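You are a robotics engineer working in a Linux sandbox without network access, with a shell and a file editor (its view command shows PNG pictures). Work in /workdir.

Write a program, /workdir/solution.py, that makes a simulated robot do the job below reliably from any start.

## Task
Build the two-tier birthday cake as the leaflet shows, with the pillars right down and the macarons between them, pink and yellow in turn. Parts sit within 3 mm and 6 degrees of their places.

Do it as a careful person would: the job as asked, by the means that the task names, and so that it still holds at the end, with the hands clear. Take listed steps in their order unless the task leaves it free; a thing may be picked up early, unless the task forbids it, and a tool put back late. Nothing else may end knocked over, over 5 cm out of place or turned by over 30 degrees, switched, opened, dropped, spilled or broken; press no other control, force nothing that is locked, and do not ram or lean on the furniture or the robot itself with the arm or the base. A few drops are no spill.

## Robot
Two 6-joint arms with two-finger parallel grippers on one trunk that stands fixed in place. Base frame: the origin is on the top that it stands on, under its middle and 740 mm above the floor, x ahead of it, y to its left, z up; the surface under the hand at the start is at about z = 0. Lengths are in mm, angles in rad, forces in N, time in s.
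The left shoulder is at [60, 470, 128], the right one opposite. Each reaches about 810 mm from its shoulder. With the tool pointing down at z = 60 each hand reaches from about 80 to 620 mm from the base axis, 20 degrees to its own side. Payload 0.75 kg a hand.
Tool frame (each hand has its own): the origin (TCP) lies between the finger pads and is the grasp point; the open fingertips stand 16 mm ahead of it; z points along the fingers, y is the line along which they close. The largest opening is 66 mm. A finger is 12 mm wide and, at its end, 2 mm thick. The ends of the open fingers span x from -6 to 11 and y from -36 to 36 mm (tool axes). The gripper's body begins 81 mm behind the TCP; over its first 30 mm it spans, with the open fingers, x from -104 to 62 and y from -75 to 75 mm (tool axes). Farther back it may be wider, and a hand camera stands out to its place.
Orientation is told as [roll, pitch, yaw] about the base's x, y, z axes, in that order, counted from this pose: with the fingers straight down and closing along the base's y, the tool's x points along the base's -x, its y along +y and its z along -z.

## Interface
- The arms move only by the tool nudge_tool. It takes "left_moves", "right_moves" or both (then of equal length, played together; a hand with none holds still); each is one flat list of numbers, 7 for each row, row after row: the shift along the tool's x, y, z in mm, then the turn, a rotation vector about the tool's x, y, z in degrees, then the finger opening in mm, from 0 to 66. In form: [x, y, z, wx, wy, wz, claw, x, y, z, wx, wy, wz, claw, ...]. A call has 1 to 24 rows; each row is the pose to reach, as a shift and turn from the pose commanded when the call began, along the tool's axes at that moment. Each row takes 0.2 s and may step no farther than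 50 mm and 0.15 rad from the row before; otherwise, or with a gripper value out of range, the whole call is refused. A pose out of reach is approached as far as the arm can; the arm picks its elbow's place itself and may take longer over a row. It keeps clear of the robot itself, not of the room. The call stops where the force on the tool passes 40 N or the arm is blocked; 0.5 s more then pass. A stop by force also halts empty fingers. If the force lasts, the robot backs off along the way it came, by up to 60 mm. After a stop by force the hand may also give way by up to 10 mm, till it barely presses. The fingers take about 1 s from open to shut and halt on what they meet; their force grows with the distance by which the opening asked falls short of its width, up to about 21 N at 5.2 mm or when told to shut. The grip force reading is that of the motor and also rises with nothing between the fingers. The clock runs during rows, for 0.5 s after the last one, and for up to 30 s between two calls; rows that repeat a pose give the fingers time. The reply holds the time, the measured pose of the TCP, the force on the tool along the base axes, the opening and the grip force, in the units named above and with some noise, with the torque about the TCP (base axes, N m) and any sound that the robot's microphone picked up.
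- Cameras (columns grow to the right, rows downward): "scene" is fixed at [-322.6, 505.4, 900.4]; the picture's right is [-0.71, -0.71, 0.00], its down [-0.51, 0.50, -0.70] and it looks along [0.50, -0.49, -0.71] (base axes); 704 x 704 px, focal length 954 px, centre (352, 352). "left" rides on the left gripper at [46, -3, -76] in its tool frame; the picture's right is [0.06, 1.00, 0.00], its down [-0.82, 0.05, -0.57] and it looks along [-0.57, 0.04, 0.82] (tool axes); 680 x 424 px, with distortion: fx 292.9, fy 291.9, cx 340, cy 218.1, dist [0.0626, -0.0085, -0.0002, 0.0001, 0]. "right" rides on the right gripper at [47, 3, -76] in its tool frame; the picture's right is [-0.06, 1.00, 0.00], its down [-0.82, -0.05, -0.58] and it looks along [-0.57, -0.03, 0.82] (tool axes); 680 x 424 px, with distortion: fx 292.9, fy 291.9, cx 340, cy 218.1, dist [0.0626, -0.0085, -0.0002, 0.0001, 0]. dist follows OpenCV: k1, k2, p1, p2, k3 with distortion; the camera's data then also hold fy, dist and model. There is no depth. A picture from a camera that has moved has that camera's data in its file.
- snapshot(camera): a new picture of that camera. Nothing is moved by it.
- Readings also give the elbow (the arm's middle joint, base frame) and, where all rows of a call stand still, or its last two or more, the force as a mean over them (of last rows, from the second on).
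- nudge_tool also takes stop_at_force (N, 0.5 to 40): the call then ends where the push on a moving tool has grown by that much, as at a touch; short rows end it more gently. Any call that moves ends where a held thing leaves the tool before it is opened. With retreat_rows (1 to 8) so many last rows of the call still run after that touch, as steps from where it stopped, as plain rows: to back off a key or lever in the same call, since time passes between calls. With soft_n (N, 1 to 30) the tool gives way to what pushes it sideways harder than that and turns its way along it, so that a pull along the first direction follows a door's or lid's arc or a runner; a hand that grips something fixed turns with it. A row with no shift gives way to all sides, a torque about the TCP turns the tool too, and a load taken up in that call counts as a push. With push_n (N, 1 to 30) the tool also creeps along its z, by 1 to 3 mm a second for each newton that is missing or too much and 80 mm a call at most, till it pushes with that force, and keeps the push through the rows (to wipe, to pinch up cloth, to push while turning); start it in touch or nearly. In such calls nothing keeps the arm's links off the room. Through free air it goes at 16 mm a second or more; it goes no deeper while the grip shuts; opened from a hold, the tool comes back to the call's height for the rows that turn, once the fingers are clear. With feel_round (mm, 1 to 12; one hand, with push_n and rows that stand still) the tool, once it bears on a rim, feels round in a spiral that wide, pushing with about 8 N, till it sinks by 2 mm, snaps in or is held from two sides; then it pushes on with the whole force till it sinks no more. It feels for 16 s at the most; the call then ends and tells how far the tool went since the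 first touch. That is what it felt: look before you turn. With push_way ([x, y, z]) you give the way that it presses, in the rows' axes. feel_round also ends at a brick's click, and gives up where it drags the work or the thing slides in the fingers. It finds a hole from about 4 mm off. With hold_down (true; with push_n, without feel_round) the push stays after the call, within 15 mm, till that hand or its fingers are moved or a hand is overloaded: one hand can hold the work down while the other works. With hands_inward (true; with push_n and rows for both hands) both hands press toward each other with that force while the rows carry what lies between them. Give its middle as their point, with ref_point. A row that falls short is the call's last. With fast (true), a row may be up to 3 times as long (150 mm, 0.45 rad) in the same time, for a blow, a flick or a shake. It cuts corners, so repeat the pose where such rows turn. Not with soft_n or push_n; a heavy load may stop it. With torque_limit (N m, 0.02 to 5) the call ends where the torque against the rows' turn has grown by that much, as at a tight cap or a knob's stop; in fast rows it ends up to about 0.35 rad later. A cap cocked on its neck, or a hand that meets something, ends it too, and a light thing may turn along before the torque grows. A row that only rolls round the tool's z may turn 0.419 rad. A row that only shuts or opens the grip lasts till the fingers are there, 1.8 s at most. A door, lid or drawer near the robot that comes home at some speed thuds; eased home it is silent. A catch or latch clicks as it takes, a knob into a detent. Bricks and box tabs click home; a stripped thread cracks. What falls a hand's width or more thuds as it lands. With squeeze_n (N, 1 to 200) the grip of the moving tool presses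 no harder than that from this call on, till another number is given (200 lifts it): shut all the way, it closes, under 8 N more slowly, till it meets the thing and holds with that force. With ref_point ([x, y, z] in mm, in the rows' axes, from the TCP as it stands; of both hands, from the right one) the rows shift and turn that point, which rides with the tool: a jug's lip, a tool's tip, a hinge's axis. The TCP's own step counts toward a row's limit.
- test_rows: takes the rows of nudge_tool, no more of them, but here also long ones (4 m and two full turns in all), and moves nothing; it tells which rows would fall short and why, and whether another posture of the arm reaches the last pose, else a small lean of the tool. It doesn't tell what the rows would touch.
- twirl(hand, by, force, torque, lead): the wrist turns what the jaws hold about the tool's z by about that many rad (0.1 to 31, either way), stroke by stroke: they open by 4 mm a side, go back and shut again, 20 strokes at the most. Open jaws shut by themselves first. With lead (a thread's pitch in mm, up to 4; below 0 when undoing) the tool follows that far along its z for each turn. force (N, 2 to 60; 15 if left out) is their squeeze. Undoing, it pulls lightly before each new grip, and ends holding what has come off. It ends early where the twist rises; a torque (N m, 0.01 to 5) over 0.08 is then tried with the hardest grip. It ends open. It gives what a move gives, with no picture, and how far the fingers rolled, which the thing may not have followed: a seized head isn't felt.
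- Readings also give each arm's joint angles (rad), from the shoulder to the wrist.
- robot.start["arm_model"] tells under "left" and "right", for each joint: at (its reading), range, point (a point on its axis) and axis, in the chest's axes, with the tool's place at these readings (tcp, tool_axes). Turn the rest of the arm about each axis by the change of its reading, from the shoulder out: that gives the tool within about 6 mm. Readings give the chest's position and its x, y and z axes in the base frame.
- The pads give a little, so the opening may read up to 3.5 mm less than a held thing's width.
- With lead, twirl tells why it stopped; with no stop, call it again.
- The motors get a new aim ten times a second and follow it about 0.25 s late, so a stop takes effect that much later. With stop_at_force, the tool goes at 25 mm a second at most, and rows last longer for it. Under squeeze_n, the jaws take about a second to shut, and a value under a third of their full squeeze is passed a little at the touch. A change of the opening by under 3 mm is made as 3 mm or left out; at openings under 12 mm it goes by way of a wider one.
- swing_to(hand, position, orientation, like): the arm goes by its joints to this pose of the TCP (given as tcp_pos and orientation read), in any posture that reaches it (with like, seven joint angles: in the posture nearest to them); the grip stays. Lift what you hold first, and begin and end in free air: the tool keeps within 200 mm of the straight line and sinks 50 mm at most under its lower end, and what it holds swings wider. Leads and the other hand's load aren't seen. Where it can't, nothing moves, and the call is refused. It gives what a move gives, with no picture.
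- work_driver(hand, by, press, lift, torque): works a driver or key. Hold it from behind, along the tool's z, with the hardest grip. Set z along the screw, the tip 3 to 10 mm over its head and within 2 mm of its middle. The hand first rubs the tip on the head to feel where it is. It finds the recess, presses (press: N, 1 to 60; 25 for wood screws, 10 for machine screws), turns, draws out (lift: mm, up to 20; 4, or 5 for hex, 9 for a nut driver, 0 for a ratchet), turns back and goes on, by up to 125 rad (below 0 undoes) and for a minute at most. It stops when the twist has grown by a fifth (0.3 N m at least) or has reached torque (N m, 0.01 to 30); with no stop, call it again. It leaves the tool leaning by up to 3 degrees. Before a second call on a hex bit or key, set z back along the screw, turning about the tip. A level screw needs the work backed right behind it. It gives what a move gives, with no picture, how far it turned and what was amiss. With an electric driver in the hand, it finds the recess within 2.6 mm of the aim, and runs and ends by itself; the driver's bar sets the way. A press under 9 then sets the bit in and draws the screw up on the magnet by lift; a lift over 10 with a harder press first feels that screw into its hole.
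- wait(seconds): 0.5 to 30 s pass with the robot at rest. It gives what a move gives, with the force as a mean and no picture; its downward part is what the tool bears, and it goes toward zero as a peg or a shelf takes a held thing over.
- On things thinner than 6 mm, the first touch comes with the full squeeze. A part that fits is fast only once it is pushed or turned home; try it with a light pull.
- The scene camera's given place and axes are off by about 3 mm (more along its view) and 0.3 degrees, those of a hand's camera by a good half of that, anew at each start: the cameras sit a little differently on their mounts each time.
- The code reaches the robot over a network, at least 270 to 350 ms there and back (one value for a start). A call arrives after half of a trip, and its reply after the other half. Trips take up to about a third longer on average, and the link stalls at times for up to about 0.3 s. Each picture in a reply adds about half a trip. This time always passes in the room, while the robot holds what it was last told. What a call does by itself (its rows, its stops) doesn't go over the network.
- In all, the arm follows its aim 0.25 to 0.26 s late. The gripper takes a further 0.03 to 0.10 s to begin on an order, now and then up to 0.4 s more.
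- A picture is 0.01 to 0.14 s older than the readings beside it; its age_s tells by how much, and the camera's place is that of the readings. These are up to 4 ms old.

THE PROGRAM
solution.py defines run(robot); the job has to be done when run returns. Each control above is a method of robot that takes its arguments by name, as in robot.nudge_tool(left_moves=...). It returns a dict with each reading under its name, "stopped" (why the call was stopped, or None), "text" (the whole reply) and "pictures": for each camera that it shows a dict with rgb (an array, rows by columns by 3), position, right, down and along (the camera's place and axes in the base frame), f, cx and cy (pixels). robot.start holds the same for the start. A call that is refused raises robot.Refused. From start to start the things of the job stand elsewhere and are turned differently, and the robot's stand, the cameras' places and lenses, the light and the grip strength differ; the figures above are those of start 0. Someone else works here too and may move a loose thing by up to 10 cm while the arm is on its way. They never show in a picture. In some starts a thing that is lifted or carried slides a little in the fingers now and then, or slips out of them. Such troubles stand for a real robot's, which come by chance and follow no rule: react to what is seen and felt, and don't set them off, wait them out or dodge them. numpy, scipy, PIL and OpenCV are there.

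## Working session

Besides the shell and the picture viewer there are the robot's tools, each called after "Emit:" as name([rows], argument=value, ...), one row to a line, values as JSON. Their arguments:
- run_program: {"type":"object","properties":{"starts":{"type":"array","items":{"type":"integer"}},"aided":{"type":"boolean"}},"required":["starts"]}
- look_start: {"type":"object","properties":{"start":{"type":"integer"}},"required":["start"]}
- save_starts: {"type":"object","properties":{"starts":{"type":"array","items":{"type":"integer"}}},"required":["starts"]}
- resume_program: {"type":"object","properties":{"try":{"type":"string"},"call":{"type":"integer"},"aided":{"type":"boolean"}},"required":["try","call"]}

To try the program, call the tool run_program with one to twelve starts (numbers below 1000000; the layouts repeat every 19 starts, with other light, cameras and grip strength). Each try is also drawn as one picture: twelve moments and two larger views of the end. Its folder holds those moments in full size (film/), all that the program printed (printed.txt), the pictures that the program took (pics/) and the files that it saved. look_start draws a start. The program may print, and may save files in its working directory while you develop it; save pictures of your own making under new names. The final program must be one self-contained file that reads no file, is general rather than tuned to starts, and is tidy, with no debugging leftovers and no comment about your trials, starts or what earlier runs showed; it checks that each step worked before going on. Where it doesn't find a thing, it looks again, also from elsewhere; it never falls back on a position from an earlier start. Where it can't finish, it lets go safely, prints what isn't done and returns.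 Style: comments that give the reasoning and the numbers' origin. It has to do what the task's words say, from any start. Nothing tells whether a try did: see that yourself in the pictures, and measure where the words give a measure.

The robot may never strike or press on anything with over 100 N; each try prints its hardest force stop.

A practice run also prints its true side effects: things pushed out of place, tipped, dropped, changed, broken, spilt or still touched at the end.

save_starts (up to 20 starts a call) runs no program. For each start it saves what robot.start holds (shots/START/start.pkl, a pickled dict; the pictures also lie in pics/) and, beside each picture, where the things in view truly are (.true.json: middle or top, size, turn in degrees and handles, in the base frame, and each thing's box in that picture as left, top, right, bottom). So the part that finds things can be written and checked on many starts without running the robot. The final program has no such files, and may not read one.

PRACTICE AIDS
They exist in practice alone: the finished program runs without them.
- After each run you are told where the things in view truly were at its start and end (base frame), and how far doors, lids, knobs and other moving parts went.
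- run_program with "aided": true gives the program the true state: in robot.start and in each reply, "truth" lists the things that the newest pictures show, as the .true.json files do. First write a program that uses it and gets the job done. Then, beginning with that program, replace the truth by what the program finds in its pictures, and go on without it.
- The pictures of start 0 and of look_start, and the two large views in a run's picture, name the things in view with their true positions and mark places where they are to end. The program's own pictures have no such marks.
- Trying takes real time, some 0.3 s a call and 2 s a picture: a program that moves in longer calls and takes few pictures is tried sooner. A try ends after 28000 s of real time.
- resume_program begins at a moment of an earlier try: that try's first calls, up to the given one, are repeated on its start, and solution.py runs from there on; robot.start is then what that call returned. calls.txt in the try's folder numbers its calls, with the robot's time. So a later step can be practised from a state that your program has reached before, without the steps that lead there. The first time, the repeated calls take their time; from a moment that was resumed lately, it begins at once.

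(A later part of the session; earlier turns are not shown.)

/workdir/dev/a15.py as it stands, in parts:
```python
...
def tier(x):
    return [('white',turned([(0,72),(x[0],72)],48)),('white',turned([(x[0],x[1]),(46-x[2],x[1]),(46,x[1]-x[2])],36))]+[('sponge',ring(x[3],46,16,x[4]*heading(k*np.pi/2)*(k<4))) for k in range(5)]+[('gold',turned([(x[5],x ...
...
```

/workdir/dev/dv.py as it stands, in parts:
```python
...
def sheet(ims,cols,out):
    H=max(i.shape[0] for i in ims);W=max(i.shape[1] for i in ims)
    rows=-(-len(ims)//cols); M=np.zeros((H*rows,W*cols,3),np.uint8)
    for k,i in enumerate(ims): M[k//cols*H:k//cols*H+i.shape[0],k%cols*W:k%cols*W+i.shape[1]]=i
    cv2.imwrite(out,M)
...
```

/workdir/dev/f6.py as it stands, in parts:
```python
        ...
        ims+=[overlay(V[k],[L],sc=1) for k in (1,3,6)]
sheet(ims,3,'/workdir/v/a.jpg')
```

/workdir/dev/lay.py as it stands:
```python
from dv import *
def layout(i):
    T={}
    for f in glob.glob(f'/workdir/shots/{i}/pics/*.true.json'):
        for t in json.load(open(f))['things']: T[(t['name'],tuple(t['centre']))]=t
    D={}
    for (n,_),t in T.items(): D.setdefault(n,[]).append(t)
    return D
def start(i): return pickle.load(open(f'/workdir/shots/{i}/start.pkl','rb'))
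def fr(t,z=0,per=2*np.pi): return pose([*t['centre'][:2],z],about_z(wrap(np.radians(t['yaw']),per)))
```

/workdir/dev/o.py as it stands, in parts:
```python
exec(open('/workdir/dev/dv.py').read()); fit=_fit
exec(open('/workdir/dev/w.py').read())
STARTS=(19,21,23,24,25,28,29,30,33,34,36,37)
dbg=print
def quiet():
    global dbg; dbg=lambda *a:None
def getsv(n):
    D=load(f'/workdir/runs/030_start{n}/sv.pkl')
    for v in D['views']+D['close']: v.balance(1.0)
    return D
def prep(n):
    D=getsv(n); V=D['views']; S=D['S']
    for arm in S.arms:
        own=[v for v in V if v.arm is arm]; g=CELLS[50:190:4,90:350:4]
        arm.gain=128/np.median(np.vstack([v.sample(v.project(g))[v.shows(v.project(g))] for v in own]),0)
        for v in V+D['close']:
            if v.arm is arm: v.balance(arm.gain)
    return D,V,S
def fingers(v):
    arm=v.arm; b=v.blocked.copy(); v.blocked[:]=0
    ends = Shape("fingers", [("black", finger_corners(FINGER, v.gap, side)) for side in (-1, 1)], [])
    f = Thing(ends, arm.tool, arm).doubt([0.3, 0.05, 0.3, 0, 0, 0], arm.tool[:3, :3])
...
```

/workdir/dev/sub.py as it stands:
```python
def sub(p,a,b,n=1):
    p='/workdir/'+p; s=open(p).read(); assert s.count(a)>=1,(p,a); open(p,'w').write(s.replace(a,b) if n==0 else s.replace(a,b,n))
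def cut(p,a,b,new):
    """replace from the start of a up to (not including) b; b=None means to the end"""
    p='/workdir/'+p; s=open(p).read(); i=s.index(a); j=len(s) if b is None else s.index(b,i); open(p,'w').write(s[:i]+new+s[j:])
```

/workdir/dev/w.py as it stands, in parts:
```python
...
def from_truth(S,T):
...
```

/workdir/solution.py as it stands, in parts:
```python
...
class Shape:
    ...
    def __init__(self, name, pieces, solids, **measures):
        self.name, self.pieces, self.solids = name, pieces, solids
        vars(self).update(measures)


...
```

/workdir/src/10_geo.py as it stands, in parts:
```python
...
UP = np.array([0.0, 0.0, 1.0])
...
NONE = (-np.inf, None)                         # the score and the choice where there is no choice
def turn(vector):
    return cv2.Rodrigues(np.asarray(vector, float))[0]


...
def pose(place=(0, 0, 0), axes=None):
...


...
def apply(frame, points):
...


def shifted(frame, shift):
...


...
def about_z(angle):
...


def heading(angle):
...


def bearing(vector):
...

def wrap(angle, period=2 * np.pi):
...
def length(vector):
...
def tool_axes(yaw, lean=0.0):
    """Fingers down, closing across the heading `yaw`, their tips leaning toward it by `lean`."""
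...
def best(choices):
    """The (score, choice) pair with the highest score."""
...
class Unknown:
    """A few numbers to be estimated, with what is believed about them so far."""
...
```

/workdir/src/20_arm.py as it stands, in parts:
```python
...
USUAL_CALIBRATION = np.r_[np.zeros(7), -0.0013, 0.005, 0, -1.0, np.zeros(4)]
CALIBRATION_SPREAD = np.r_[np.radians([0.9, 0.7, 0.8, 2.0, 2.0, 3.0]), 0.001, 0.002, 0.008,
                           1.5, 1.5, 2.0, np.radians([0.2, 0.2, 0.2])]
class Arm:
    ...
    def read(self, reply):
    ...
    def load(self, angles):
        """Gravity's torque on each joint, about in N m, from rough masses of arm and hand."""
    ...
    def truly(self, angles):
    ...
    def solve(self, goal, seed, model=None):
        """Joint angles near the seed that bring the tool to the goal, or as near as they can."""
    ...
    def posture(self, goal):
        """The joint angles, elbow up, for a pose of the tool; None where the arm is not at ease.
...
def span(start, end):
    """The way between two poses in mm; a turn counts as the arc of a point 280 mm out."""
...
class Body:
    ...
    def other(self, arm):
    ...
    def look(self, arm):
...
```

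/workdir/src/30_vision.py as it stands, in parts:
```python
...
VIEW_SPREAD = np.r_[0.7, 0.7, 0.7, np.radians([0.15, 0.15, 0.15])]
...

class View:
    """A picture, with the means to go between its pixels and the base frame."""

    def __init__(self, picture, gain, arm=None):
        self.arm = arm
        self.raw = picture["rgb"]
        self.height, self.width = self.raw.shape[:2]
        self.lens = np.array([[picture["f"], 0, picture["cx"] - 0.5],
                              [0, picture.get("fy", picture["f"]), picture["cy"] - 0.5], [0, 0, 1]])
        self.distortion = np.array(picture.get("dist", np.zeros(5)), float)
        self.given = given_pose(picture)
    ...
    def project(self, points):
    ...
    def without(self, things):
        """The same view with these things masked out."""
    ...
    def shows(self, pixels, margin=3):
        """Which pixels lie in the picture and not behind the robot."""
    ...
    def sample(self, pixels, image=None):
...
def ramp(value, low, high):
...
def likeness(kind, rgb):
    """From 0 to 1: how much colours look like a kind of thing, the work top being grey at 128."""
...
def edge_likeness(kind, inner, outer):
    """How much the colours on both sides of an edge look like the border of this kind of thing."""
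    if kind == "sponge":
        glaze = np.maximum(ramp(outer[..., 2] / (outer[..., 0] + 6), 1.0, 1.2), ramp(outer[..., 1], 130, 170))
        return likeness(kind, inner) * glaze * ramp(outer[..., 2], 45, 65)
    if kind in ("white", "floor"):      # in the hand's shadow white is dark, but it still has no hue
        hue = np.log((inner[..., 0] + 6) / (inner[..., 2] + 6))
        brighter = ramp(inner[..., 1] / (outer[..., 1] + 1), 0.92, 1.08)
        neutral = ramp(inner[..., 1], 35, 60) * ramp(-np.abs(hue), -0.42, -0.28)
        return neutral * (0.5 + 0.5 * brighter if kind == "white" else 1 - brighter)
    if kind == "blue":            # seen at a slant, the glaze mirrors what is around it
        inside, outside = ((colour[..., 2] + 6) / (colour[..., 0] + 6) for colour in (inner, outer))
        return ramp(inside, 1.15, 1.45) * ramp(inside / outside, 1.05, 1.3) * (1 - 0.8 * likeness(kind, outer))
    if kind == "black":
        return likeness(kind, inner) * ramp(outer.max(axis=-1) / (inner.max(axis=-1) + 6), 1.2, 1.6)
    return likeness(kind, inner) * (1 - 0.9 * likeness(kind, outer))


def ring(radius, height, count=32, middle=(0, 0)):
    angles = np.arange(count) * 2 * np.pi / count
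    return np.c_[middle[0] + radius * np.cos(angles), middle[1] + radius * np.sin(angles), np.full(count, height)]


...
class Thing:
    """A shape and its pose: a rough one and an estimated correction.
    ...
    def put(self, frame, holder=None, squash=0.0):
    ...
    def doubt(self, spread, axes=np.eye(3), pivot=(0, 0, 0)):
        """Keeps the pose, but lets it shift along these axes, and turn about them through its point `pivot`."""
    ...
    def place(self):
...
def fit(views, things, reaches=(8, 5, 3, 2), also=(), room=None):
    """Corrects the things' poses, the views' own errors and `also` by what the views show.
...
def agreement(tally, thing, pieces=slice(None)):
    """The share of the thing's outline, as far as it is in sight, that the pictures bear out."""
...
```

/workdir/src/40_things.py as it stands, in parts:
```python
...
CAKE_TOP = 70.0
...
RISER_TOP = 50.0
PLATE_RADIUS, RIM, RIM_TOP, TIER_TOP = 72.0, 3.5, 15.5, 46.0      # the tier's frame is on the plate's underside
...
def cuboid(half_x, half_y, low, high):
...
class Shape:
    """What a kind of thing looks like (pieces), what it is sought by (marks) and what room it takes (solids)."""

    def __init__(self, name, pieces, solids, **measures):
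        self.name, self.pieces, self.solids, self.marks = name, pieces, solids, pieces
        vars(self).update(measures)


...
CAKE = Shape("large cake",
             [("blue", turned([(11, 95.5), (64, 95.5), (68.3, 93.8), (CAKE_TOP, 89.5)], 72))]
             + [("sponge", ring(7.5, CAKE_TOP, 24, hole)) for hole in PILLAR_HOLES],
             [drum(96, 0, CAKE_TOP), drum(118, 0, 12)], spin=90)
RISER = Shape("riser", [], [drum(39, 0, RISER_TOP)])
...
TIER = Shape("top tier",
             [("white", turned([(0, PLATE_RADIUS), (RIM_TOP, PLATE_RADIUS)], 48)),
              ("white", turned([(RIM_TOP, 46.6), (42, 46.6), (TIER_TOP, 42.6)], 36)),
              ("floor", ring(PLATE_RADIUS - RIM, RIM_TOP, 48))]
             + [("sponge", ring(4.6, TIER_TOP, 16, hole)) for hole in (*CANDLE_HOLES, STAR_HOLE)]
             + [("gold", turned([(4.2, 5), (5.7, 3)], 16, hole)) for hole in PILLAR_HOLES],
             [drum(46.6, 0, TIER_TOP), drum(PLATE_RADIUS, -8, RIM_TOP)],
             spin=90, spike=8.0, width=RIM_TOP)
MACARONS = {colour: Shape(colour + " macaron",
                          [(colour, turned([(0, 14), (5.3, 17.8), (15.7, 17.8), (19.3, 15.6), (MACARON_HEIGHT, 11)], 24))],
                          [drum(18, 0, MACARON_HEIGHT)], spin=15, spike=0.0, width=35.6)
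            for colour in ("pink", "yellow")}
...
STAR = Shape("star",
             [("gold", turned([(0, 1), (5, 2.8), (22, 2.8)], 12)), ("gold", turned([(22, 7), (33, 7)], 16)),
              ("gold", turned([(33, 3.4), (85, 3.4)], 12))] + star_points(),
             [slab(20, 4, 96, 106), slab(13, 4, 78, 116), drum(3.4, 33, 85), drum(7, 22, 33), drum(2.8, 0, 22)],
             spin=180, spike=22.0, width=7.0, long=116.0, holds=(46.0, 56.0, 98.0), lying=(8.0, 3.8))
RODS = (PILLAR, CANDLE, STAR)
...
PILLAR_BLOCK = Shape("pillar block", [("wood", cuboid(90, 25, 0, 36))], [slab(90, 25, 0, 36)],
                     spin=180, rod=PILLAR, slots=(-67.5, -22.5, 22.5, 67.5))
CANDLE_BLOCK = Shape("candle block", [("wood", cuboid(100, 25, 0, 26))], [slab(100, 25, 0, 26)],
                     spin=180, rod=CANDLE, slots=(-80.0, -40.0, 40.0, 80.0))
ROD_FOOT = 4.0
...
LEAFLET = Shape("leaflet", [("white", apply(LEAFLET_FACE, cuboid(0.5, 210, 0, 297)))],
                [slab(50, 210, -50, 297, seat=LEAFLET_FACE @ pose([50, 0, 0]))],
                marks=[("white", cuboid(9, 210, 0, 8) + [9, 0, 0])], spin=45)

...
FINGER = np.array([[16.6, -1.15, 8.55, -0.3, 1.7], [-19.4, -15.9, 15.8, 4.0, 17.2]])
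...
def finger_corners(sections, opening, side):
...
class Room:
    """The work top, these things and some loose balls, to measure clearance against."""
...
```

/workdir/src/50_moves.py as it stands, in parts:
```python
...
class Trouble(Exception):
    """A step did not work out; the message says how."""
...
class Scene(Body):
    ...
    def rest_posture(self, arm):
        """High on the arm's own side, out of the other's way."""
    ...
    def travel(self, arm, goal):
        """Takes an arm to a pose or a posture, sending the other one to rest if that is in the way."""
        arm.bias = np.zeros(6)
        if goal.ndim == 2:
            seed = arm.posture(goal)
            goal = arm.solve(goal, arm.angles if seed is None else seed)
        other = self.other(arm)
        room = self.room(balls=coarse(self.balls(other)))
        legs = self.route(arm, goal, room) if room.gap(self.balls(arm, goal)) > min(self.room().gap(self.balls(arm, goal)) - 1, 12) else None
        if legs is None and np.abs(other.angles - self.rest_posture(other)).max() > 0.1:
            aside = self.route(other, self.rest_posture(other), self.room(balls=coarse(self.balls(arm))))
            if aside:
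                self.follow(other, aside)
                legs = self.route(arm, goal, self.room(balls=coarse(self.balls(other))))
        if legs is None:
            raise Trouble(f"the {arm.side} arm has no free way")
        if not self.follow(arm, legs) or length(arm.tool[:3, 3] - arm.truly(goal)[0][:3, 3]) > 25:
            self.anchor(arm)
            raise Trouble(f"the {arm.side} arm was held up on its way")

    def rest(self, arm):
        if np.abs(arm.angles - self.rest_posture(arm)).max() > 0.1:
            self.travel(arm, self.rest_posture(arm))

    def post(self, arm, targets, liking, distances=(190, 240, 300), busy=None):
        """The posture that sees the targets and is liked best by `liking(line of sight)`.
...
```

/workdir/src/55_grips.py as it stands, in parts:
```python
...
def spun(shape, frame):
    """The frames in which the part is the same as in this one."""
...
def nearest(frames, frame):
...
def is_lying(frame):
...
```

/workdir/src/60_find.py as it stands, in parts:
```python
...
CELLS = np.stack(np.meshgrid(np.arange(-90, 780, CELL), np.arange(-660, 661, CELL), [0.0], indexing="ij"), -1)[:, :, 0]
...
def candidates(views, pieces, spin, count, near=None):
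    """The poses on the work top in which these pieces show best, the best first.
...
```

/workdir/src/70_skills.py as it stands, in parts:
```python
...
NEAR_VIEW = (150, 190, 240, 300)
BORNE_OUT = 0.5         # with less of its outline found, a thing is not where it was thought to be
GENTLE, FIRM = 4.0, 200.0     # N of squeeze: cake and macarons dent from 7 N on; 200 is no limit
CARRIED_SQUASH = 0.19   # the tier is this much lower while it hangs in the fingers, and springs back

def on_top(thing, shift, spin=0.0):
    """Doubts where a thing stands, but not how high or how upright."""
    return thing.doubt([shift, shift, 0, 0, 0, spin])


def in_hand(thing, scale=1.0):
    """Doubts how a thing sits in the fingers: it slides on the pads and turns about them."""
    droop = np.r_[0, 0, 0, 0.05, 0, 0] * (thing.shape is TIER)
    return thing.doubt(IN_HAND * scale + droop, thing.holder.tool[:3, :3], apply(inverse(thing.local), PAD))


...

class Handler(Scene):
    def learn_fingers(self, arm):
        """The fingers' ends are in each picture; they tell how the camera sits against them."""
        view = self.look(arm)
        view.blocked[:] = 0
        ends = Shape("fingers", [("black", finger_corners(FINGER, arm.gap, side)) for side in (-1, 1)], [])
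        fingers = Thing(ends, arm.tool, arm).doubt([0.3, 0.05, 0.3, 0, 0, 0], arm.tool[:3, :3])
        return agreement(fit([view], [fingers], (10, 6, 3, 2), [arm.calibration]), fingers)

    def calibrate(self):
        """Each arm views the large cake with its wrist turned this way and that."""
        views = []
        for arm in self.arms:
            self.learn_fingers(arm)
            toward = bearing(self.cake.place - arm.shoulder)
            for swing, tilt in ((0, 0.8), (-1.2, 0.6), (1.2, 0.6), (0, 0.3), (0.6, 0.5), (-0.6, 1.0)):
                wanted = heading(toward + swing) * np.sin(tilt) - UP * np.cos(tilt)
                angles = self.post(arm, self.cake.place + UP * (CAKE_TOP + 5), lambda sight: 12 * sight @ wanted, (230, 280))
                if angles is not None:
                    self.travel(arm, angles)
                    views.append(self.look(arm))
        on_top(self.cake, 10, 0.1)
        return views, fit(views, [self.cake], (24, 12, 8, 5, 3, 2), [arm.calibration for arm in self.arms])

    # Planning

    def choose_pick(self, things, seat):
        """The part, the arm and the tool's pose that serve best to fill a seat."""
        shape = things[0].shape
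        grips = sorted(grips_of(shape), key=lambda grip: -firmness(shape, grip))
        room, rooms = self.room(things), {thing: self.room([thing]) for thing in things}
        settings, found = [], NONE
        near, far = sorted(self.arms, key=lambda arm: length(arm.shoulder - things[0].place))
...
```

```bash
cd /workdir && cat >> src/60_find.py <<'E'


# A hand's outlooks on its own side: x, y, yaw (degrees) and lean. They are above anything that may
# stand on the work top, and each spot of it lies in at least three of the ten pictures.
OUTLOOKS = ((100, 250, 0, 0.0), (300, 220, -15, 0.05), (330, 150, -165, 0.05), (250, 230, -90, 0.1), (260, 460, -90, 0.1))
OUTLOOK_HEIGHT = 315.0
BORNE_OUT = 0.5         # with less of its outline found, a thing is not where it was thought to be
NOWHERE = pose([5000, 0, 0])


def on_top(thing, shift, spin=0.0):
    """Doubts where a thing stands, but not how high or how upright."""
    return thing.doubt([shift, shift, 0, 0, 0, spin])


def resting(shape):
    """The pose in which a loose thing rests on a level, over the origin."""
    if shape in RODS:
        tip, end = shape.lying
        return pose([-shape.long / 2, 0, tip], turn([0, np.pi / 2 + (tip - end) / shape.long, 0]) @ about_z(np.pi / 2))
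    return pose(UP * RISER_TOP * (shape is TIER))


class Finder(Scene):
    """Keeps the stock of things. Those that are known to be somewhere are in `things` too."""

    def __init__(self, robot):
        super().__init__(robot)
        self.cake, self.tier, self.riser = (Thing(shape, NOWHERE) for shape in (CAKE, TIER, RISER))
        self.stock = [self.cake, Thing(LEAFLET, NOWHERE), self.tier]
        for shape in (CANDLE_BLOCK, PILLAR_BLOCK):
            block = Thing(shape, NOWHERE)
            self.stock += [block] + [Thing(shape.rod, NOWHERE @ pose([slot, 0, ROD_FOOT]), block) for slot in shape.slots]
        self.stock += [Thing(shape, NOWHERE) for shape in (*MACARONS.values(), *MACARONS.values(), STAR)]
        self.surveys = 0

    def riders(self, base):
        return [thing for thing in self.stock if thing.holder is base]

    def survey(self):
        """Pictures of the whole work top; each survey takes them from somewhat other places."""
        views = []
        shift, twist = 30 * heading(2.4 * self.surveys) * min(self.surveys, 1), 15 * np.sin(2.0 * self.surveys)
        self.surveys += 1
        for arm in self.arms:
            side = np.sign(arm.shoulder[1])
            for x, y, yaw, lean in OUTLOOKS:
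                axes = tool_axes(side * np.radians(yaw + twist), lean)
                if self.try_travel(arm, pose(shift + [x, side * y, OUTLOOK_HEIGHT], axes)):
                    views.append(self.look(arm))
            self.rest(arm)
        return views

    def test(self, views, thing, shift, reaches):
        """Fits a thing and what rides on it, each view being doubted anew. Returns their agreement."""
        group = [thing] + [rider for rider in self.riders(thing) if rider in self.things or thing not in self.things]
        for view in views:
            view.error = Unknown(np.zeros(6), 1.5 * VIEW_SPREAD)
        on_top(thing, shift, 0.01 * shift * (thing.shape.spin > 15 or is_lying(thing.frame())))
        tally = fit(views, group, reaches, room=Room(list({*self.things, *group})))
        dbg('      test', thing.shape.name, thing.place, '%.0f' % np.degrees(bearing(thing.frame()[:3, 0])), ['%.2f' % agreement(tally, member) for member in group])
        return (agreement(tally, thing) + np.mean([agreement(tally, member) for member in group])) / 2

    def seek(self, views, thing):
        """Looks for a thing on the work top, and for a small part on the large cake too."""
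        shape, rest, before = thing.shape, resting(thing.shape), thing.frame()
        riders = [rider for rider in self.riders(thing) if rider.shape in RODS and shape is not CAKE]
        marks = shape.marks + [(kind, apply(rider.local, corners)) for rider in riders for kind, corners in rider.pieces[:1]]
        places = [(None, 0.0, shape.whereabouts)]
        if shape in RODS or shape in MACARONS.values():
            places.append((self.cake, CAKE_TOP, (self.cake.place, 96)))
        found = NONE
        for base, height, near in places:
            others = [other for other in self.things if other is not base and thing not in other.holders]
            pieces = [(kind, apply(shifted(rest, UP * height), corners)) for kind, corners in marks]
            for frame in candidates([view.without(others) for view in views], pieces, 360 if shape in RODS else shape.spin, 4, near):
                if found[0] < 0.75:
                    thing.put(shifted(frame @ rest, UP * height), base)
                    found = best([found, (self.test(views, thing, 8, (16, 8, 4, 2)), (thing.frame(), base))])
        if found[0] < BORNE_OUT - 0.1:
            thing.put(NOWHERE)
            return False
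        frame, base = found[1]
        # Of the turns that look alike, it keeps the one nearest to what it had.
        thing.put(nearest(spun(shape, frame), before), base)
        return True

    def take_stock(self, views):
        """Checks that each thing is where it was, and seeks it if not."""
        for thing in self.stock:
            if thing.holder in self.arms:
                continue
            known = thing in self.things or thing.holder in self.things
            there = known and self.test(views, thing, 3, (8, 4, 2)) > BORNE_OUT - 0.1
            self.things = [other for other in self.things if other is not thing]
            if there or self.seek(views, thing):
                self.things.append(thing)
        if self.tier in self.things and self.tier.holder is None:
            self.riser.put(shifted(self.tier.frame(), -UP * RISER_TOP))
            self.things += [self.riser] * (self.riser not in self.things)

    def learn_fingers(self, view):
        """The fingers' ends are in each picture; they tell how the camera sits against them."""
        arm, view = view.arm, view.without([])
        view.blocked[:] = 0
        ends = Shape("fingers", [("black", finger_corners(FINGER, view.gap, side)) for side in (-1, 1)], [])
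        fingers = Thing(ends, arm.tool, arm).doubt([0.3, 0.05, 0.3, 0, 0, 0], arm.tool[:3, :3])
        fit([view], [fingers], (10, 6, 3, 2), [arm.calibration])

    def balance(self, arm, views):
        """Most of what a survey sees in front of the robot is the grey work top."""
        cells = CELLS[50:190:4, 90:350:4]
        colours = [view.sample(view.project(cells), np.float32(view.raw))[view.shows(view.project(cells))] for view in views]
        arm.gain = 128 / np.median(np.vstack(colours), axis=0)
        for view in views:
            view.balance(arm.gain)

    def circle_cake(self):
        """Each arm views the large cake with its wrist turned this way and that."""
        views = []
        for arm in self.arms:
            toward = bearing(self.cake.place - arm.shoulder)
            for swing, tilt in ((0, 0.8), (-1.2, 0.6), (1.2, 0.6), (0, 0.3), (0.6, 0.5), (-0.6, 1.0)):
                wanted = heading(toward + swing) * np.sin(tilt) - UP * np.cos(tilt)
                angles = self.post(arm, self.cake.place + UP * (CAKE_TOP + 5), lambda sight: 12 * sight @ wanted, (230, 280))
                if angles is not None and self.try_travel(arm, angles):
                    views.append(self.look(arm))
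        return views

    def get_bearings(self):
        """Finds the things, and with them how far the arms truly are from their readings.

        At first the pictures are off by centimetres, and only the large blue cake cannot be mistaken.
        """
        views = self.survey()
        for arm in self.arms:
            own = [view for view in views if view.arm is arm]
            if not own:
                raise Trouble(f"the {arm.side} hand cannot look around")
            arm.calibration = Unknown(USUAL_CALIBRATION, CALIBRATION_SPREAD)
            self.balance(arm, own)
            self.learn_fingers(own[0])
        calibrations = [arm.calibration for arm in self.arms]
        beliefs = [calibration.cov for calibration in calibrations]
        glaze = Shape("glaze", CAKE.pieces[:1], [])
        blue = [on_top(Thing(glaze, frame), 20) for frame in candidates(views, glaze.pieces, 7, 1)]
        if not blue or agreement(fit(views, blue, (36, 24, 14, 8, 5, 3), calibrations), *blue) < BORNE_OUT:
            raise Trouble("the large cake is not to be seen")
        self.take_stock(views)
        if self.cake not in self.things:
            raise Trouble("the large cake is not to be seen")
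        views += self.circle_cake()
        for view in views:
            view.error = Unknown(np.zeros(6), VIEW_SPREAD)
        for calibration, cov in zip(calibrations, beliefs):
            calibration.cov = cov
        things = [thing for thing in self.things if thing.pieces and thing.shape is not LEAFLET]
        for thing in things:
            on_top(thing, *((0.5,) if thing.holder else (10, 0.1 * (thing.shape.spin > 15))))
        tally = fit(views, things, (16, 10, 6, 4, 2), calibrations, Room(self.things))
        dbg('bearings', [(thing.shape.name[:9], '%.2f' % agreement(tally, thing)) for thing in things])
        self.take_stock(views)
E
python3 - <<'E'
import sys; sys.path.insert(0,'/workdir/dev')
from sub import *
sub('src/40_things.py','''        self.name, self.pieces, self.solids, self.marks = name, pieces, solids, pieces
''','''        self.name, self.pieces, self.solids = name, pieces, solids
        self.marks, self.whereabouts = pieces, None
''')
sub('src/40_things.py','"""What a kind of thing looks like (pieces), what it is sought by (marks) and what room it takes (solids)."""','''"""What a kind of thing looks like (pieces), what it is sought by (marks) and what room it takes (solids).

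    Its whereabouts, if it has any, are a place and how far from that it can be.
    """''')
sub('src/40_things.py','marks=[("white", cuboid(9, 210, 0, 8) + [9, 0, 0])], spin=45)','marks=[("white", cuboid(12, 210, 0, 8) + [12, 0, 0])], whereabouts=([520, 0, 0], 300), spin=360)')
sub('src/40_things.py','''             spin=90, spike=8.0, width=RIM_TOP)
''','''             spin=90, spike=8.0, width=RIM_TOP)
TIER.marks = TIER.pieces[1:2] + TIER.pieces[3:]       # the plate's floor is as grey as the work top
''')
sub('src/50_moves.py','''        if goal.ndim == 2:
            seed = arm.posture(goal)
            goal = arm.solve(goal, arm.angles if seed is None else seed)
''','''        if goal.ndim == 2:
            tool, seed = goal, arm.posture(goal)
            goal = arm.solve(tool, self.rest_posture(arm) if seed is None else seed)
            if span(arm.truly(goal)[0], tool) > 3 or goal[4] < 0.15:
                raise Trouble(f"the {arm.side} arm does not reach there")
''')
sub('src/50_moves.py','''    def rest(self, arm):''','''    def try_travel(self, arm, goal):
        try:
            self.travel(arm, goal)
        except Trouble:
            return False
        return True

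    def rest(self, arm):''')
cut('src/70_skills.py','def on_top(','def in_hand(','')
cut('src/70_skills.py','BORNE_OUT = 0.5','GENTLE, FIRM','')
cut('src/70_skills.py','class Handler(Scene):','    # Planning','class Handler(Finder):\n')
E
cat > dev/f7.py <<'E'
exec(open("/workdir/dev/o.py").read())
if len(sys.argv)<2: quiet()
NM={'pillar':'white cake pillar','candle':'red candle','star':'gold star topper','top tier':'small white cake','large cake':'large blue cake'}
for n in [int(a) for a in sys.argv[1:]] or STARTS:
    D=getsv(n); T=D['truth']; t0=time.time(); old=D['S']
    class R: start=D['start']
    S=Finder(R); S.left,S.right=S.arms=old.arms
    def close():
        for v in D['close']: v.balance(v.arm.gain)
        return D['close']
    S.survey=lambda:list(D['views']); S.circle_cake=close
    S.get_bearings(); out=[]; sh=S.cake.place[:2]-T['large blue cake'][0]['centre'][:2]
    for t in S.stock:
        if t not in S.things: out.append(t.shape.name+' LOST'); continue
        tt=T.get(NM.get(t.shape.name,t.shape.name))
        if t.shape is LEAFLET: out.append('leaflet %s'%np.round(t.place[:2]))
        if not tt or (t.holder and t.shape in RODS and not is_lying(t.frame())): continue
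        c=apply(t.frame(),[0,0,getattr(t.shape,'long',0)/2]); u=min(tt,key=lambda u:length(u['centre'][:2]-c[:2]))
        out.append('%s%s%s'%(t.shape.name[:3],np.round(c[:2]-u['centre'][:2]-sh).astype(int),'' if t.shape.spin<20 else '%.0fd'%wrap(np.degrees(bearing(t.frame()[:3,0]))-u['yaw'],t.shape.spin)))
    print(n,'%.0fs'%(time.time()-t0),'shift',sh,' '.join(out),flush=True)
E
cd dev; python3 f7.py 19
```

```text
   cand [288. -48.] -4 0.45
   cand [279. -42.] 0 0.40
   cand [267. -12.] -38 0.26
   cand [270. -72.] 30 0.23
   cand [297. -18.] 30 0.23
      test large cake [279.17 -44.63  -0.  ] 0 ['0.80']
   cand [ 474. -141.] 0 0.33
   cand [ 498. -165.] -180 0.33
   cand [ 474. -183.] 0 0.32
   cand [ 498. -201.] -180 0.32
      test leaflet [ 472.26 -133.92   -0.  ] -3 ['0.68']
      test leaflet [ 497.52 -177.98   -0.  ] 179 ['0.22']
      test leaflet [ 470.32 -184.43    0.  ] -2 ['0.40']
      test leaflet [ 495.98 -205.31    0.  ] 180 ['0.19']
   cand [ 309. -276.] -15 0.26
   cand [ 327. -300.] 23 0.13
   cand [ 318. -246.] -15 0.11
   cand [ 69. 228.] -38 0.10
      test top tier [ 309.99 -276.76   50.  ] -17 ['0.81']
   cand [381. 189.] -68 0.39
   cand [363. 213.] -68 0.33
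   cand [396. 153.] -68 0.29
   cand [351. 243.] -60 0.27
      test candle block [377.22 200.01   0.  ] -63 ['0.80', '0.46', '0.40', '0.43', '0.46']
      test candle block [373.59 209.1    0.  ] -63 ['0.79', '0.67', '0.57', '0.60', '0.57']
      test candle block [399.83 157.92   0.  ] -63 ['0.51', '0.33', '0.00', '0.25', '0.00']
      test candle block [356.09 245.62   0.  ] -62 ['0.53', '0.00', '0.63', '0.00', '0.60']
      test candle [337.08 280.9    4.  ] -63 ['0.61']
      test candle [356.35 245.06   4.  ] -63 ['0.55']
      test candle [393.2  173.22   4.  ] -63 ['0.57']
      test candle [412.43 137.72   4.  ] -63 ['0.62']
   cand [ 69. 162.] 60 0.28
   cand [ 90. 201.] 60 0.26
   cand [ 60. 192.] 45 0.18
   cand [ 45. 120.] 60 0.18
      test pillar block [ 66.77 167.77   0.  ] 56 ['0.63', '0.42', '0.44', '0.61', '0.51']
      test pillar block [ 89.22 204.32   0.  ] 56 ['0.50', '0.25', '0.39', '0.32', '0.00']
      test pillar block [ 68.21 181.82  -0.  ] 54 ['0.57', '0.43', '0.47', '0.51', '0.58']
      test pillar block [ 41.48 127.32   0.  ] 56 ['0.41', '0.00', '0.53', '0.53', '0.33']
      test pillar [ 28.42 115.14   4.  ] 56 ['0.59']
      test pillar [ 54.28 153.37   4.  ] 56 ['0.71']
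      test pillar [ 81.07 190.36   4.  ] 56 ['0.61']
      test pillar [106.29 228.02   4.  ] 56 ['0.48']
   cand [  84. -105.] 0 0.59
   cand [ 270. -483.] 0 0.44
   cand [ 654. -621.] -7 0.05
      test pink macaron [  83.86 -105.83    0.  ] -0 ['0.38']
      test pink macaron [ 270.85 -483.55    0.  ] 0 ['0.78']
   cand [ 219. -204.] 0 0.74
   cand [ 228. -387.] 0 0.52
   cand [225. 444.] -7 0.39
   cand [ 708. -660.] -7 0.31
      test yellow macaron [ 216.31 -202.66   -0.  ] -0 ['0.93']
   cand [ 222. -120.] 0 0.09
   cand [  81. -105.] 0 0.66
   cand [ 675. -636.] -7 0.05
      test pink macaron [  79.38 -103.93   -0.  ] -0 ['0.52']
      test pink macaron [ 675. -636.    0.] -7 ['0.00']
   cand [ 228. -387.] 0 0.49
   cand [225. 444.] -7 0.40
   cand [ 708. -660.] -7 0.31
   cand [222. 381.] 0 0.17
      test yellow macaron [ 224.89 -385.26   -0.  ] 0 ['0.89']
   cand [216. 408.] 90 0.35
   cand [240. 474.] -128 0.27
   cand [234. 444.] 90 0.25
   cand [192. 462.] -38 0.22
      test star [216.36 352.53   8.  ] 179 ['0.75']
bearings [('large cak', '0.90'), ('top tier', '0.81'), ('candle bl', '0.90'), ('candle', '0.75'), ('candle', '0.74'), ('candle', '0.74'), ('candle', '0.74'), ('pillar bl', '0.57'), ('pillar', '0.81'), ('pillar', '0.86'), ('pillar', '0.86'), ('pillar', '0.84'), ('pink maca', '0.69'), ('yellow ma', '0.79'), ('pink maca', '0.44'), ('yellow ma', '0.78'), ('star', '0.77')]
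      test large cake [266.2  -47.78  -0.01] -0 ['0.90']
      test leaflet [ 467.02 -137.79   -0.  ] -3 ['0.80']
      test top tier [ 297.61 -275.9    50.  ] -16 ['0.82']
      test candle block [365.49 201.44   0.  ] -64 ['0.93', '0.75', '0.76', '0.77', '0.78']
      test candle [330.56 274.35   4.  ] -64 ['0.75']
      test candle [348.52 238.32   4.  ] -64 ['0.74']
      test candle [383.29 166.26   4.01] -64 ['0.77']
      test candle [401.15 129.69   4.01] -64 ['0.74']
      test pillar block [ 57.61 172.51   0.  ] 54 ['0.78', '0.82', '0.79', '0.84', '0.84']
      test pillar [ 18.58 119.96   4.  ] 54 ['0.77']
      test pillar [ 45.05 156.37   4.  ] 54 ['0.75']
      test pillar [ 72.01 192.76   4.  ] 54 ['0.79']
      test pillar [ 98.16 229.73   4.  ] 54 ['0.83']
      test pink macaron [ 258.81 -480.65    0.  ] 0 ['0.85']
      test yellow macaron [ 203.43 -206.98    0.  ] 0 ['0.82']
      test pink macaron [  65.1  -108.52   -0.  ] 0 ['0.43']
      test yellow macaron [ 212.22 -388.15   -0.  ] 0 ['0.79']
      test star [211.21 349.49   8.  ] -2 ['0.77']
19 40s shift [ 1.2  -1.78] lar[0 0]-0d leaflet [ 467. -138.] top[-3  0]-0d can[1 0]-0d pil[-1 -1]-1d pin[-3 -1] yel[-2  0] pin[-3  0] yel[-3  0] sta[2 2]-0d
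```

```bash
cd /workdir/dev && cat >> f7.py <<'E'
    if os.environ.get('SHOW'):
        t=S.stock[int(os.environ['SHOW'])]; V=D['views']+D['close']; S.test(V,t,3,(8,4,2)); ims=[]
        for v in V:
            if v.shows(v.project(t.place+UP*10)): ims.append(cut(v,[t],apply(t.frame(),[0,0,getattr(t.shape,'long',20)/2]),70,70,4))
        sheet(ims,6,'/workdir/v/a.jpg')
E
SHOW=15 python3 f7.py 19 | tail -1
```

```text
      test pink macaron [  64.79 -109.24   -0.  ] 0 ['0.49']
```

View /workdir/v/a.jpg

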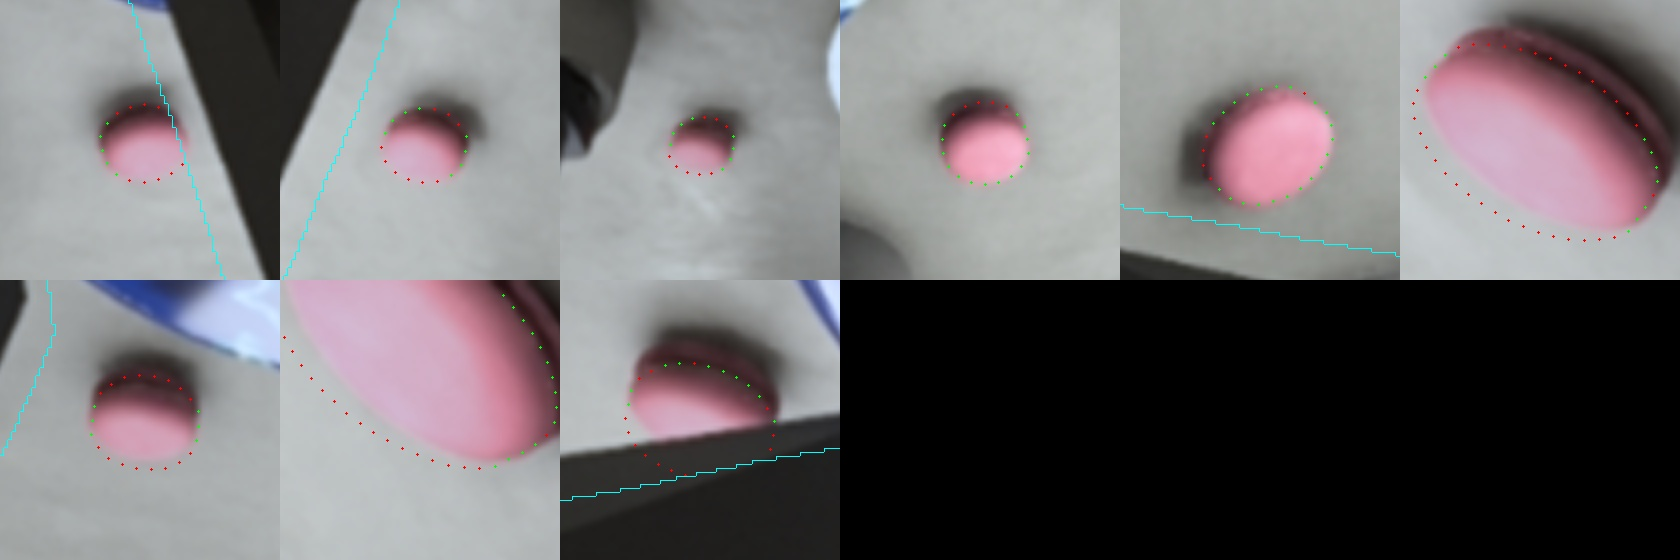

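```bash
cd /workdir && cat > dev/f8.py <<'E'
exec(open("/workdir/dev/o.py").read()); quiet()
C=np.load('/workdir/v/cal.npy'); R={}
for i,n in enumerate(STARTS):
    D,V,S=prep(n); T=D['truth']; S.things=S.things[:1]; from_truth(S,T)
    for k,a in enumerate(S.arms): a.calibration.value=C[i,k]/np.r_[[57.3]*6,1e3,1e3,1e3,1,1,1,[57.3]*3]
    VV=V+D['close']; room=Room(S.things)
    for t in [*S.macarons,S.blocks[0],S.candles[0],S.candles[3],getattr(S,'star',None),S.cake]:
        if t is None: continue
        for v in VV: v.error=Unknown(np.zeros(6),VIEW_SPREAD)
        p=t.place.copy(); on_top(t,3,.03*(t.shape.spin>15)); ta=fit(VV,[t],(8,4,2),room=room)
        R.setdefault(t.shape.name,[]).append((agreement(ta,t),length(t.place-p)))
for k,v in R.items():
    v=np.array(v); print('%-15s agree mean %.2f min %.2f   err mean %.2f max %.2f'%(k,v[:,0].mean(),v[:,0].min(),v[:,1].mean(),v[:,1].max()))
E
cd dev && (python3 f8.py > /tmp/f8a.txt &) ; sleep 3; cd /workdir; python3 - <<'E'
import sys; sys.path.insert(0,'/workdir/dev')
from sub import *
cut('src/30_vision.py','''    if kind == "blue":            # seen at a slant''','def ring(','''    if kind == "black":
        return likeness(kind, inner) * ramp(outer.max(axis=-1) / (inner.max(axis=-1) + 6), 1.2, 1.6)
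    # Glare washes a colour out and shade darkens it, but its tint stays stronger than that beside it.
    more, less, faint = TINTS[kind]
    inside, outside = (np.log((colour[..., more] + 6) / (colour[..., less] + 6)) for colour in (inner, outer))
    return ramp(inside, faint, 2 * faint) * ramp(inside - outside, faint / 2, 2 * faint) * (1 - 0.8 * likeness(kind, outer))


''')
sub('src/30_vision.py','''

class View:''','''
# A colour's tint is the log of one channel over another (red, green, blue), and the least it can be.
TINTS = {"blue": (2, 0, 0.15), "pink": (0, 1, 0.08), "red": (0, 1, 0.25), "yellow": (1, 2, 0.13), "gold": (1, 2, 0.13),
         "wood": (0, 2, 0.12)}


class View:''')
E
cd dev && python3 f8.py; sleep 5; echo OLD; cat /tmp/f8a.txt
```

```text
OLDTraceback (most recent call last):
  File "/workdir/dev/f8.py", line 7, in <module>
    for t in [*S.macarons,S.blocks[0],S.candles[0],S.candles[3],getattr(S,'star',None),S.cake]:
                                                   ~~~~~~~~~^^^
IndexError: list index out of range
Traceback (most recent call last):
  File "/workdir/dev/f8.py", line 7, in <module>
    for t in [*S.macarons,S.blocks[0],S.candles[0],S.candles[3],getattr(S,'star',None),S.cake]:
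                                                   ~~~~~~~~~^^^
IndexError: list index out of range
```

```bash
cd /workdir/dev && sed -i 's/S.candles\[3\]/S.candles[-1]/' f8.py && cat > /tmp/old.py <<'E'
_new=edge_likeness
def edge_likeness(kind,inner,outer):
    if kind=='blue':
        inside, outside = ((colour[..., 2] + 6) / (colour[..., 0] + 6) for colour in (inner, outer))
        return ramp(inside, 1.15, 1.45) * ramp(inside / outside, 1.05, 1.3) * (1 - 0.8 * likeness(kind, outer))
    if kind in TINTS: return likeness(kind, inner) * (1 - 0.9 * likeness(kind, outer))
    return _new(kind,inner,outer)
E
sed '1a exec(open("/tmp/old.py").read())' f8.py > /tmp/f8old.py; (python3 /tmp/f8old.py > /tmp/f8a.txt &); python3 f8.py; sleep 4; echo OLD; cat /tmp/f8a.txt
```

```text
pink macaron    agree mean 0.83 min 0.68   err mean 1.11 max 2.94
yellow macaron  agree mean 0.90 min 0.82   err mean 1.15 max 2.26
pillar block    agree mean 0.84 min 0.76   err mean 1.50 max 6.35
candle          agree mean 0.75 min 0.68   err mean 1.76 max 3.50
star            agree mean 0.76 min 0.63   err mean 1.70 max 3.21
large cake      agree mean 0.89 min 0.87   err mean 0.83 max 1.78
OLD
pink macaron    agree mean 0.71 min 0.41   err mean 1.13 max 2.97
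yellow macaron  agree mean 0.84 min 0.76   err mean 1.23 max 2.25
pillar block    agree mean 0.85 min 0.79   err mean 1.52 max 6.30
candle          agree mean 0.73 min 0.66   err mean 1.75 max 3.47
star            agree mean 0.71 min 0.55   err mean 1.64 max 3.13
large cake      agree mean 0.89 min 0.87   err mean 0.83 max 1.78
```

```bash
cd /workdir && grep -h -A3 -- "--- .* 17.25" runs/029*/dbg.txt | grep -v fit | head -5 | cut -c1-200; grep -h "^up \|^shut" runs/029*/dbg.txt | cut -c1-170 | head -40; cat dev/e11.py dev/b3.py
```

```text
--- 1 17.25 9.25 27 5 0
shut     t 79.1 gap 11.6 gf 4.3 squash 0.035 (0.83) tip r 52.6 z 4.2 dip 20.2 [357.0, -192.0, 70.0] tilt 0.5 Fz -0.2 
--
--- 1 17.25 9.25 27 5 0
shut     t 122.2 gap 11.6 gf 5.3 squash 0.040 (0.84) tip r 53.0 z 3.9 dip 20.4 [358.0, -198.0, 70.0] tilt 0.4 Fz 1.2 
shut     t 79.1 gap 11.6 gf 4.3 squash 0.035 (0.83) tip r 52.6 z 4.2 dip 20.2 [357.0, -192.0, 70.0] tilt 0.5 Fz -0.2 
up       t 88.8 gap 13.3 gf 6.8 squash 0.165 (0.84) tip r 51.3 z 9.5 dip 0.9 [354.0, -195.0, 96.0] tilt 8.5 Fz -1.9 
shut     t 122.2 gap 11.6 gf 5.3 squash 0.040 (0.84) tip r 53.0 z 3.9 dip 20.4 [358.0, -198.0, 70.0] tilt 0.4 Fz 1.2 
up       t 132.2 gap 17.3 gf 6.3 squash 0.164 (0.81) tip r 54.8 z 11.1 dip 0.6 [358.0, -198.0, 84.0] tilt 20.2 Fz -1.3 
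shut     t 165.7 gap 11.6 gf 3.9 squash 0.032 (0.85) tip r 52.9 z 4.2 dip 20.1 [358.0, -199.0, 70.0] tilt 0.1 Fz 1.0 
up       t 175.5 gap 10.3 gf 8.3 squash 0.188 (0.83) tip r 50.2 z 9.3 dip 0.7 [357.0, -201.0, 108.0] tilt 0.6 Fz -2.7 
shut     t 209.1 gap 11.3 gf 4.4 squash 0.033 (0.85) tip r 51.2 z 4.4 dip 20.0 [360.0, -203.0, 70.0] tilt -0.3 Fz -0.6 
up       t 218.8 gap 9.5 gf 9.6 squash 0.218 (0.84) tip r 48.3 z 8.5 dip 0.6 [359.0, -207.0, 108.0] tilt 0.0 Fz -2.4 
shut     t 80.6 gap 11.1 gf 10.8 squash 0.089 (0.82) tip r 51.0 z 3.1 dip 19.8 [391.0, -313.0, 71.0] tilt -0.1 Fz 0.0 
up       t 90.0 gap 10.8 gf 7.3 squash 0.190 (0.81) tip r 49.0 z 8.5 dip 0.7 [392.0, -316.0, 107.0] tilt 1.5 Fz -1.0 
shut     t 122.0 gap 10.6 gf 11.0 squash 0.100 (0.82) tip r 51.8 z 3.1 dip 19.8 [390.0, -313.0, 72.0] tilt -0.3 Fz 0.3 
up       t 131.3 gap 10.4 gf 7.3 squash 0.191 (0.83) tip r 49.8 z 7.4 dip 0.6 [390.0, -315.0, 107.0] tilt 0.9 Fz -1.7 
shut     t 163.4 gap 11.3 gf 2.8 squash 0.060 (0.83) tip r 53.4 z 2.1 dip 20.0 [388.0, -310.0, 70.0] tilt -0.2 Fz 0.3 
up       t 173.3 gap 10.2 gf 7.3 squash 0.195 (0.81) tip r 50.1 z 7.2 dip 0.5 [390.0, -314.0, 108.0] tilt 0.5 Fz -1.4 
shut     t 206.1 gap 9.5 gf 3.4 squash 0.100 (0.83) tip r 51.7 z 3.0 dip 20.0 [388.0, -310.0, 71.0] tilt -0.6 Fz 0.2 
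up       t 215.7 gap 10.6 gf 6.6 squash 0.189 (0.82) tip r 50.3 z 7.7 dip 0.6 [390.0, -312.0, 107.0] tilt 1.4 Fz -1.5 
shut     t 86.3 gap 11.7 gf 3.9 squash 0.044 (0.83) tip r 52.2 z 3.5 dip 20.1 [381.0, -314.0, 70.0] tilt 0.2 Fz -0.7 
up       t 95.9 gap 9.8 gf 8.6 squash 0.223 (0.84) tip r 49.2 z 7.8 dip 0.8 [381.0, -318.0, 107.0] tilt 1.2 Fz -0.6 
shut     t 81.4 gap 10.7 gf 3.7 squash 0.077 (0.80) tip r 52.8 z 3.7 dip 20.3 [384.0, -292.0, 70.0] tilt 0.8 Fz 0.1 
up       t 91.2 gap 12.2 gf 7.0 squash 0.211 (0.83) tip r 53.3 z 7.4 dip 0.7 [386.0, -293.0, 100.0] tilt 6.7 Fz -2.1 
shut     t 126.3 gap 9.6 gf 3.6 squash 0.116 (0.80) tip r 51.9 z 2.8 dip 20.2 [383.0, -293.0, 70.0] tilt 0.1 Fz 1.3 
up       t 136.0 gap 10.4 gf 6.5 squash 0.195 (0.81) tip r 50.4 z 7.0 dip 0.9 [385.0, -296.0, 106.0] tilt 1.9 Fz -1.0 
shut     t 169.4 gap 10.7 gf 4.0 squash 0.085 (0.83) tip r 52.1 z 2.7 dip 20.0 [382.0, -292.0, 70.0] tilt 0.0 Fz -0.1 
up       t 179.1 gap 10.4 gf 6.6 squash 0.197 (0.83) tip r 50.6 z 7.7 dip 0.6 [385.0, -295.0, 106.0] tilt 1.4 Fz -2.5 
shut     t 213.7 gap 9.6 gf 3.3 squash 0.132 (0.80) tip r 51.9 z 2.2 dip 20.2 [379.0, -295.0, 69.0] tilt 0.4 Fz -0.9 
up       t 223.4 gap 10.7 gf 7.1 squash 0.200 (0.80) tip r 51.4 z 6.9 dip 0.8 [382.0, -298.0, 106.0] tilt 1.9 Fz -3.0 
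shut     t 80.2 gap 10.8 gf 3.4 squash 0.068 (0.80) tip r 51.4 z 4.7 dip 19.9 [329.0, -174.0, 70.0] tilt -0.9 Fz -0.6 
up       t 89.5 gap 12.6 gf 6.6 squash 0.179 (0.84) tip r 51.0 z 8.0 dip 1.0 [330.0, -175.0, 100.0] tilt 7.8 Fz -2.2 
shut     t 122.2 gap 11.4 gf 5.9 squash 0.061 (0.80) tip r 51.3 z 3.6 dip 19.7 [328.0, -174.0, 70.0] tilt -0.5 Fz 0.9 
up       t 131.4 gap 12.8 gf 7.4 squash 0.181 (0.86) tip r 51.4 z 8.4 dip 0.9 [329.0, -174.0, 99.0] tilt 8.4 Fz -1.9 
shut     t 164.1 gap 10.6 gf 2.9 squash 0.087 (0.82) tip r 51.9 z 3.9 dip 20.3 [328.0, -175.0, 70.0] tilt 0.2 Fz -0.4 
up       t 173.6 gap 12.8 gf 7.2 squash 0.189 (0.85) tip r 52.1 z 7.3 dip 0.7 [330.0, -175.0, 99.0] tilt 8.4 Fz -2.7 
shut     t 205.3 gap 11.8 gf 3.6 squash 0.046 (0.81) tip r 53.0 z 3.6 dip 19.9 [327.0, -176.0, 70.0] tilt -0.6 Fz -0.1 
up       t 214.6 gap 12.6 gf 6.7 squash 0.183 (0.86) tip r 51.3 z 7.7 dip 0.7 [329.0, -177.0, 101.0] tilt 7.3 Fz -2.4 
shut     t 88.1 gap 9.0 gf 5.1 squash 0.211 (0.43) tip r 48.9 z 1.9 dip 19.9 [329.0, -262.0, 71.0] tilt 3.2 Fz 0.9 
up       t 98.0 gap 10.3 gf 7.0 squash 0.195 (0.80) tip r 49.7 z 8.8 dip 0.8 [332.0, -266.0, 106.0] tilt 1.7 Fz -3.2 
shut     t 131.6 gap 10.6 gf 5.0 squash 0.062 (0.65) tip r 52.3 z 5.5 dip 19.9 [323.0, -262.0, 70.0] tilt 0.1 Fz 1.8 
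up       t 141.0 gap 11.2 gf 7.3 squash 0.194 (0.81) tip r 52.7 z 9.2 dip 0.9 [327.0, -263.0, 101.0] tilt 4.1 Fz -1.8 
def run(robot):
    R=Spy(robot)
    try:
        S=begin(R); S.things=[t for t in S.things if t not in S.macarons]; dump(S,'cal.pkl'); dbg('CAL call',R.n)
        A=((0,20),(6,17),(12,13),(18,9),(26,5),(40,0))
        trials(R,S,[(1,17.25,9.25,27,5,A,0,5)]*4)
    except Exception: dbg(traceback.format_exc()[-900:])
from lay import *
import time
exec(open('/workdir/dev/w.py').read())
class Rb: pass
for i in map(int,sys.argv[1:]):
    r=Rb(); r.start=start(i); S=Handler(r); from_truth(S,layout(i)); print('layout',i)
    if not hasattr(S,'star'): S.star=Thing(STAR,pose([200,300,6],turn([1.6,0,0]))); S.things.append(S.star)
    for things,base,seat in steps(S):
        t0=time.time()
        try:
            t,arm,tool=S.choose_pick([t for t in things if t.holder is not base],base.frame()@seat)
            g=inverse(t.frame())@tool; e=best_setting(arm,S.room([t]),t.shape,base.frame()@seat,g)
            print('  ',t.shape.name,arm.side,apply(g,PAD),'lean %.0f'%np.degrees(np.arctan2(-g[2,0],-g[2,2])),'set %.1f'%e[0],'%.1fs'%(time.time()-t0))
        except Trouble as e: print('  !!',e); t=[t for t in things if t.holder is not base][0]
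        except IndexError: continue
        t.put(base.frame()@seat,base)
```

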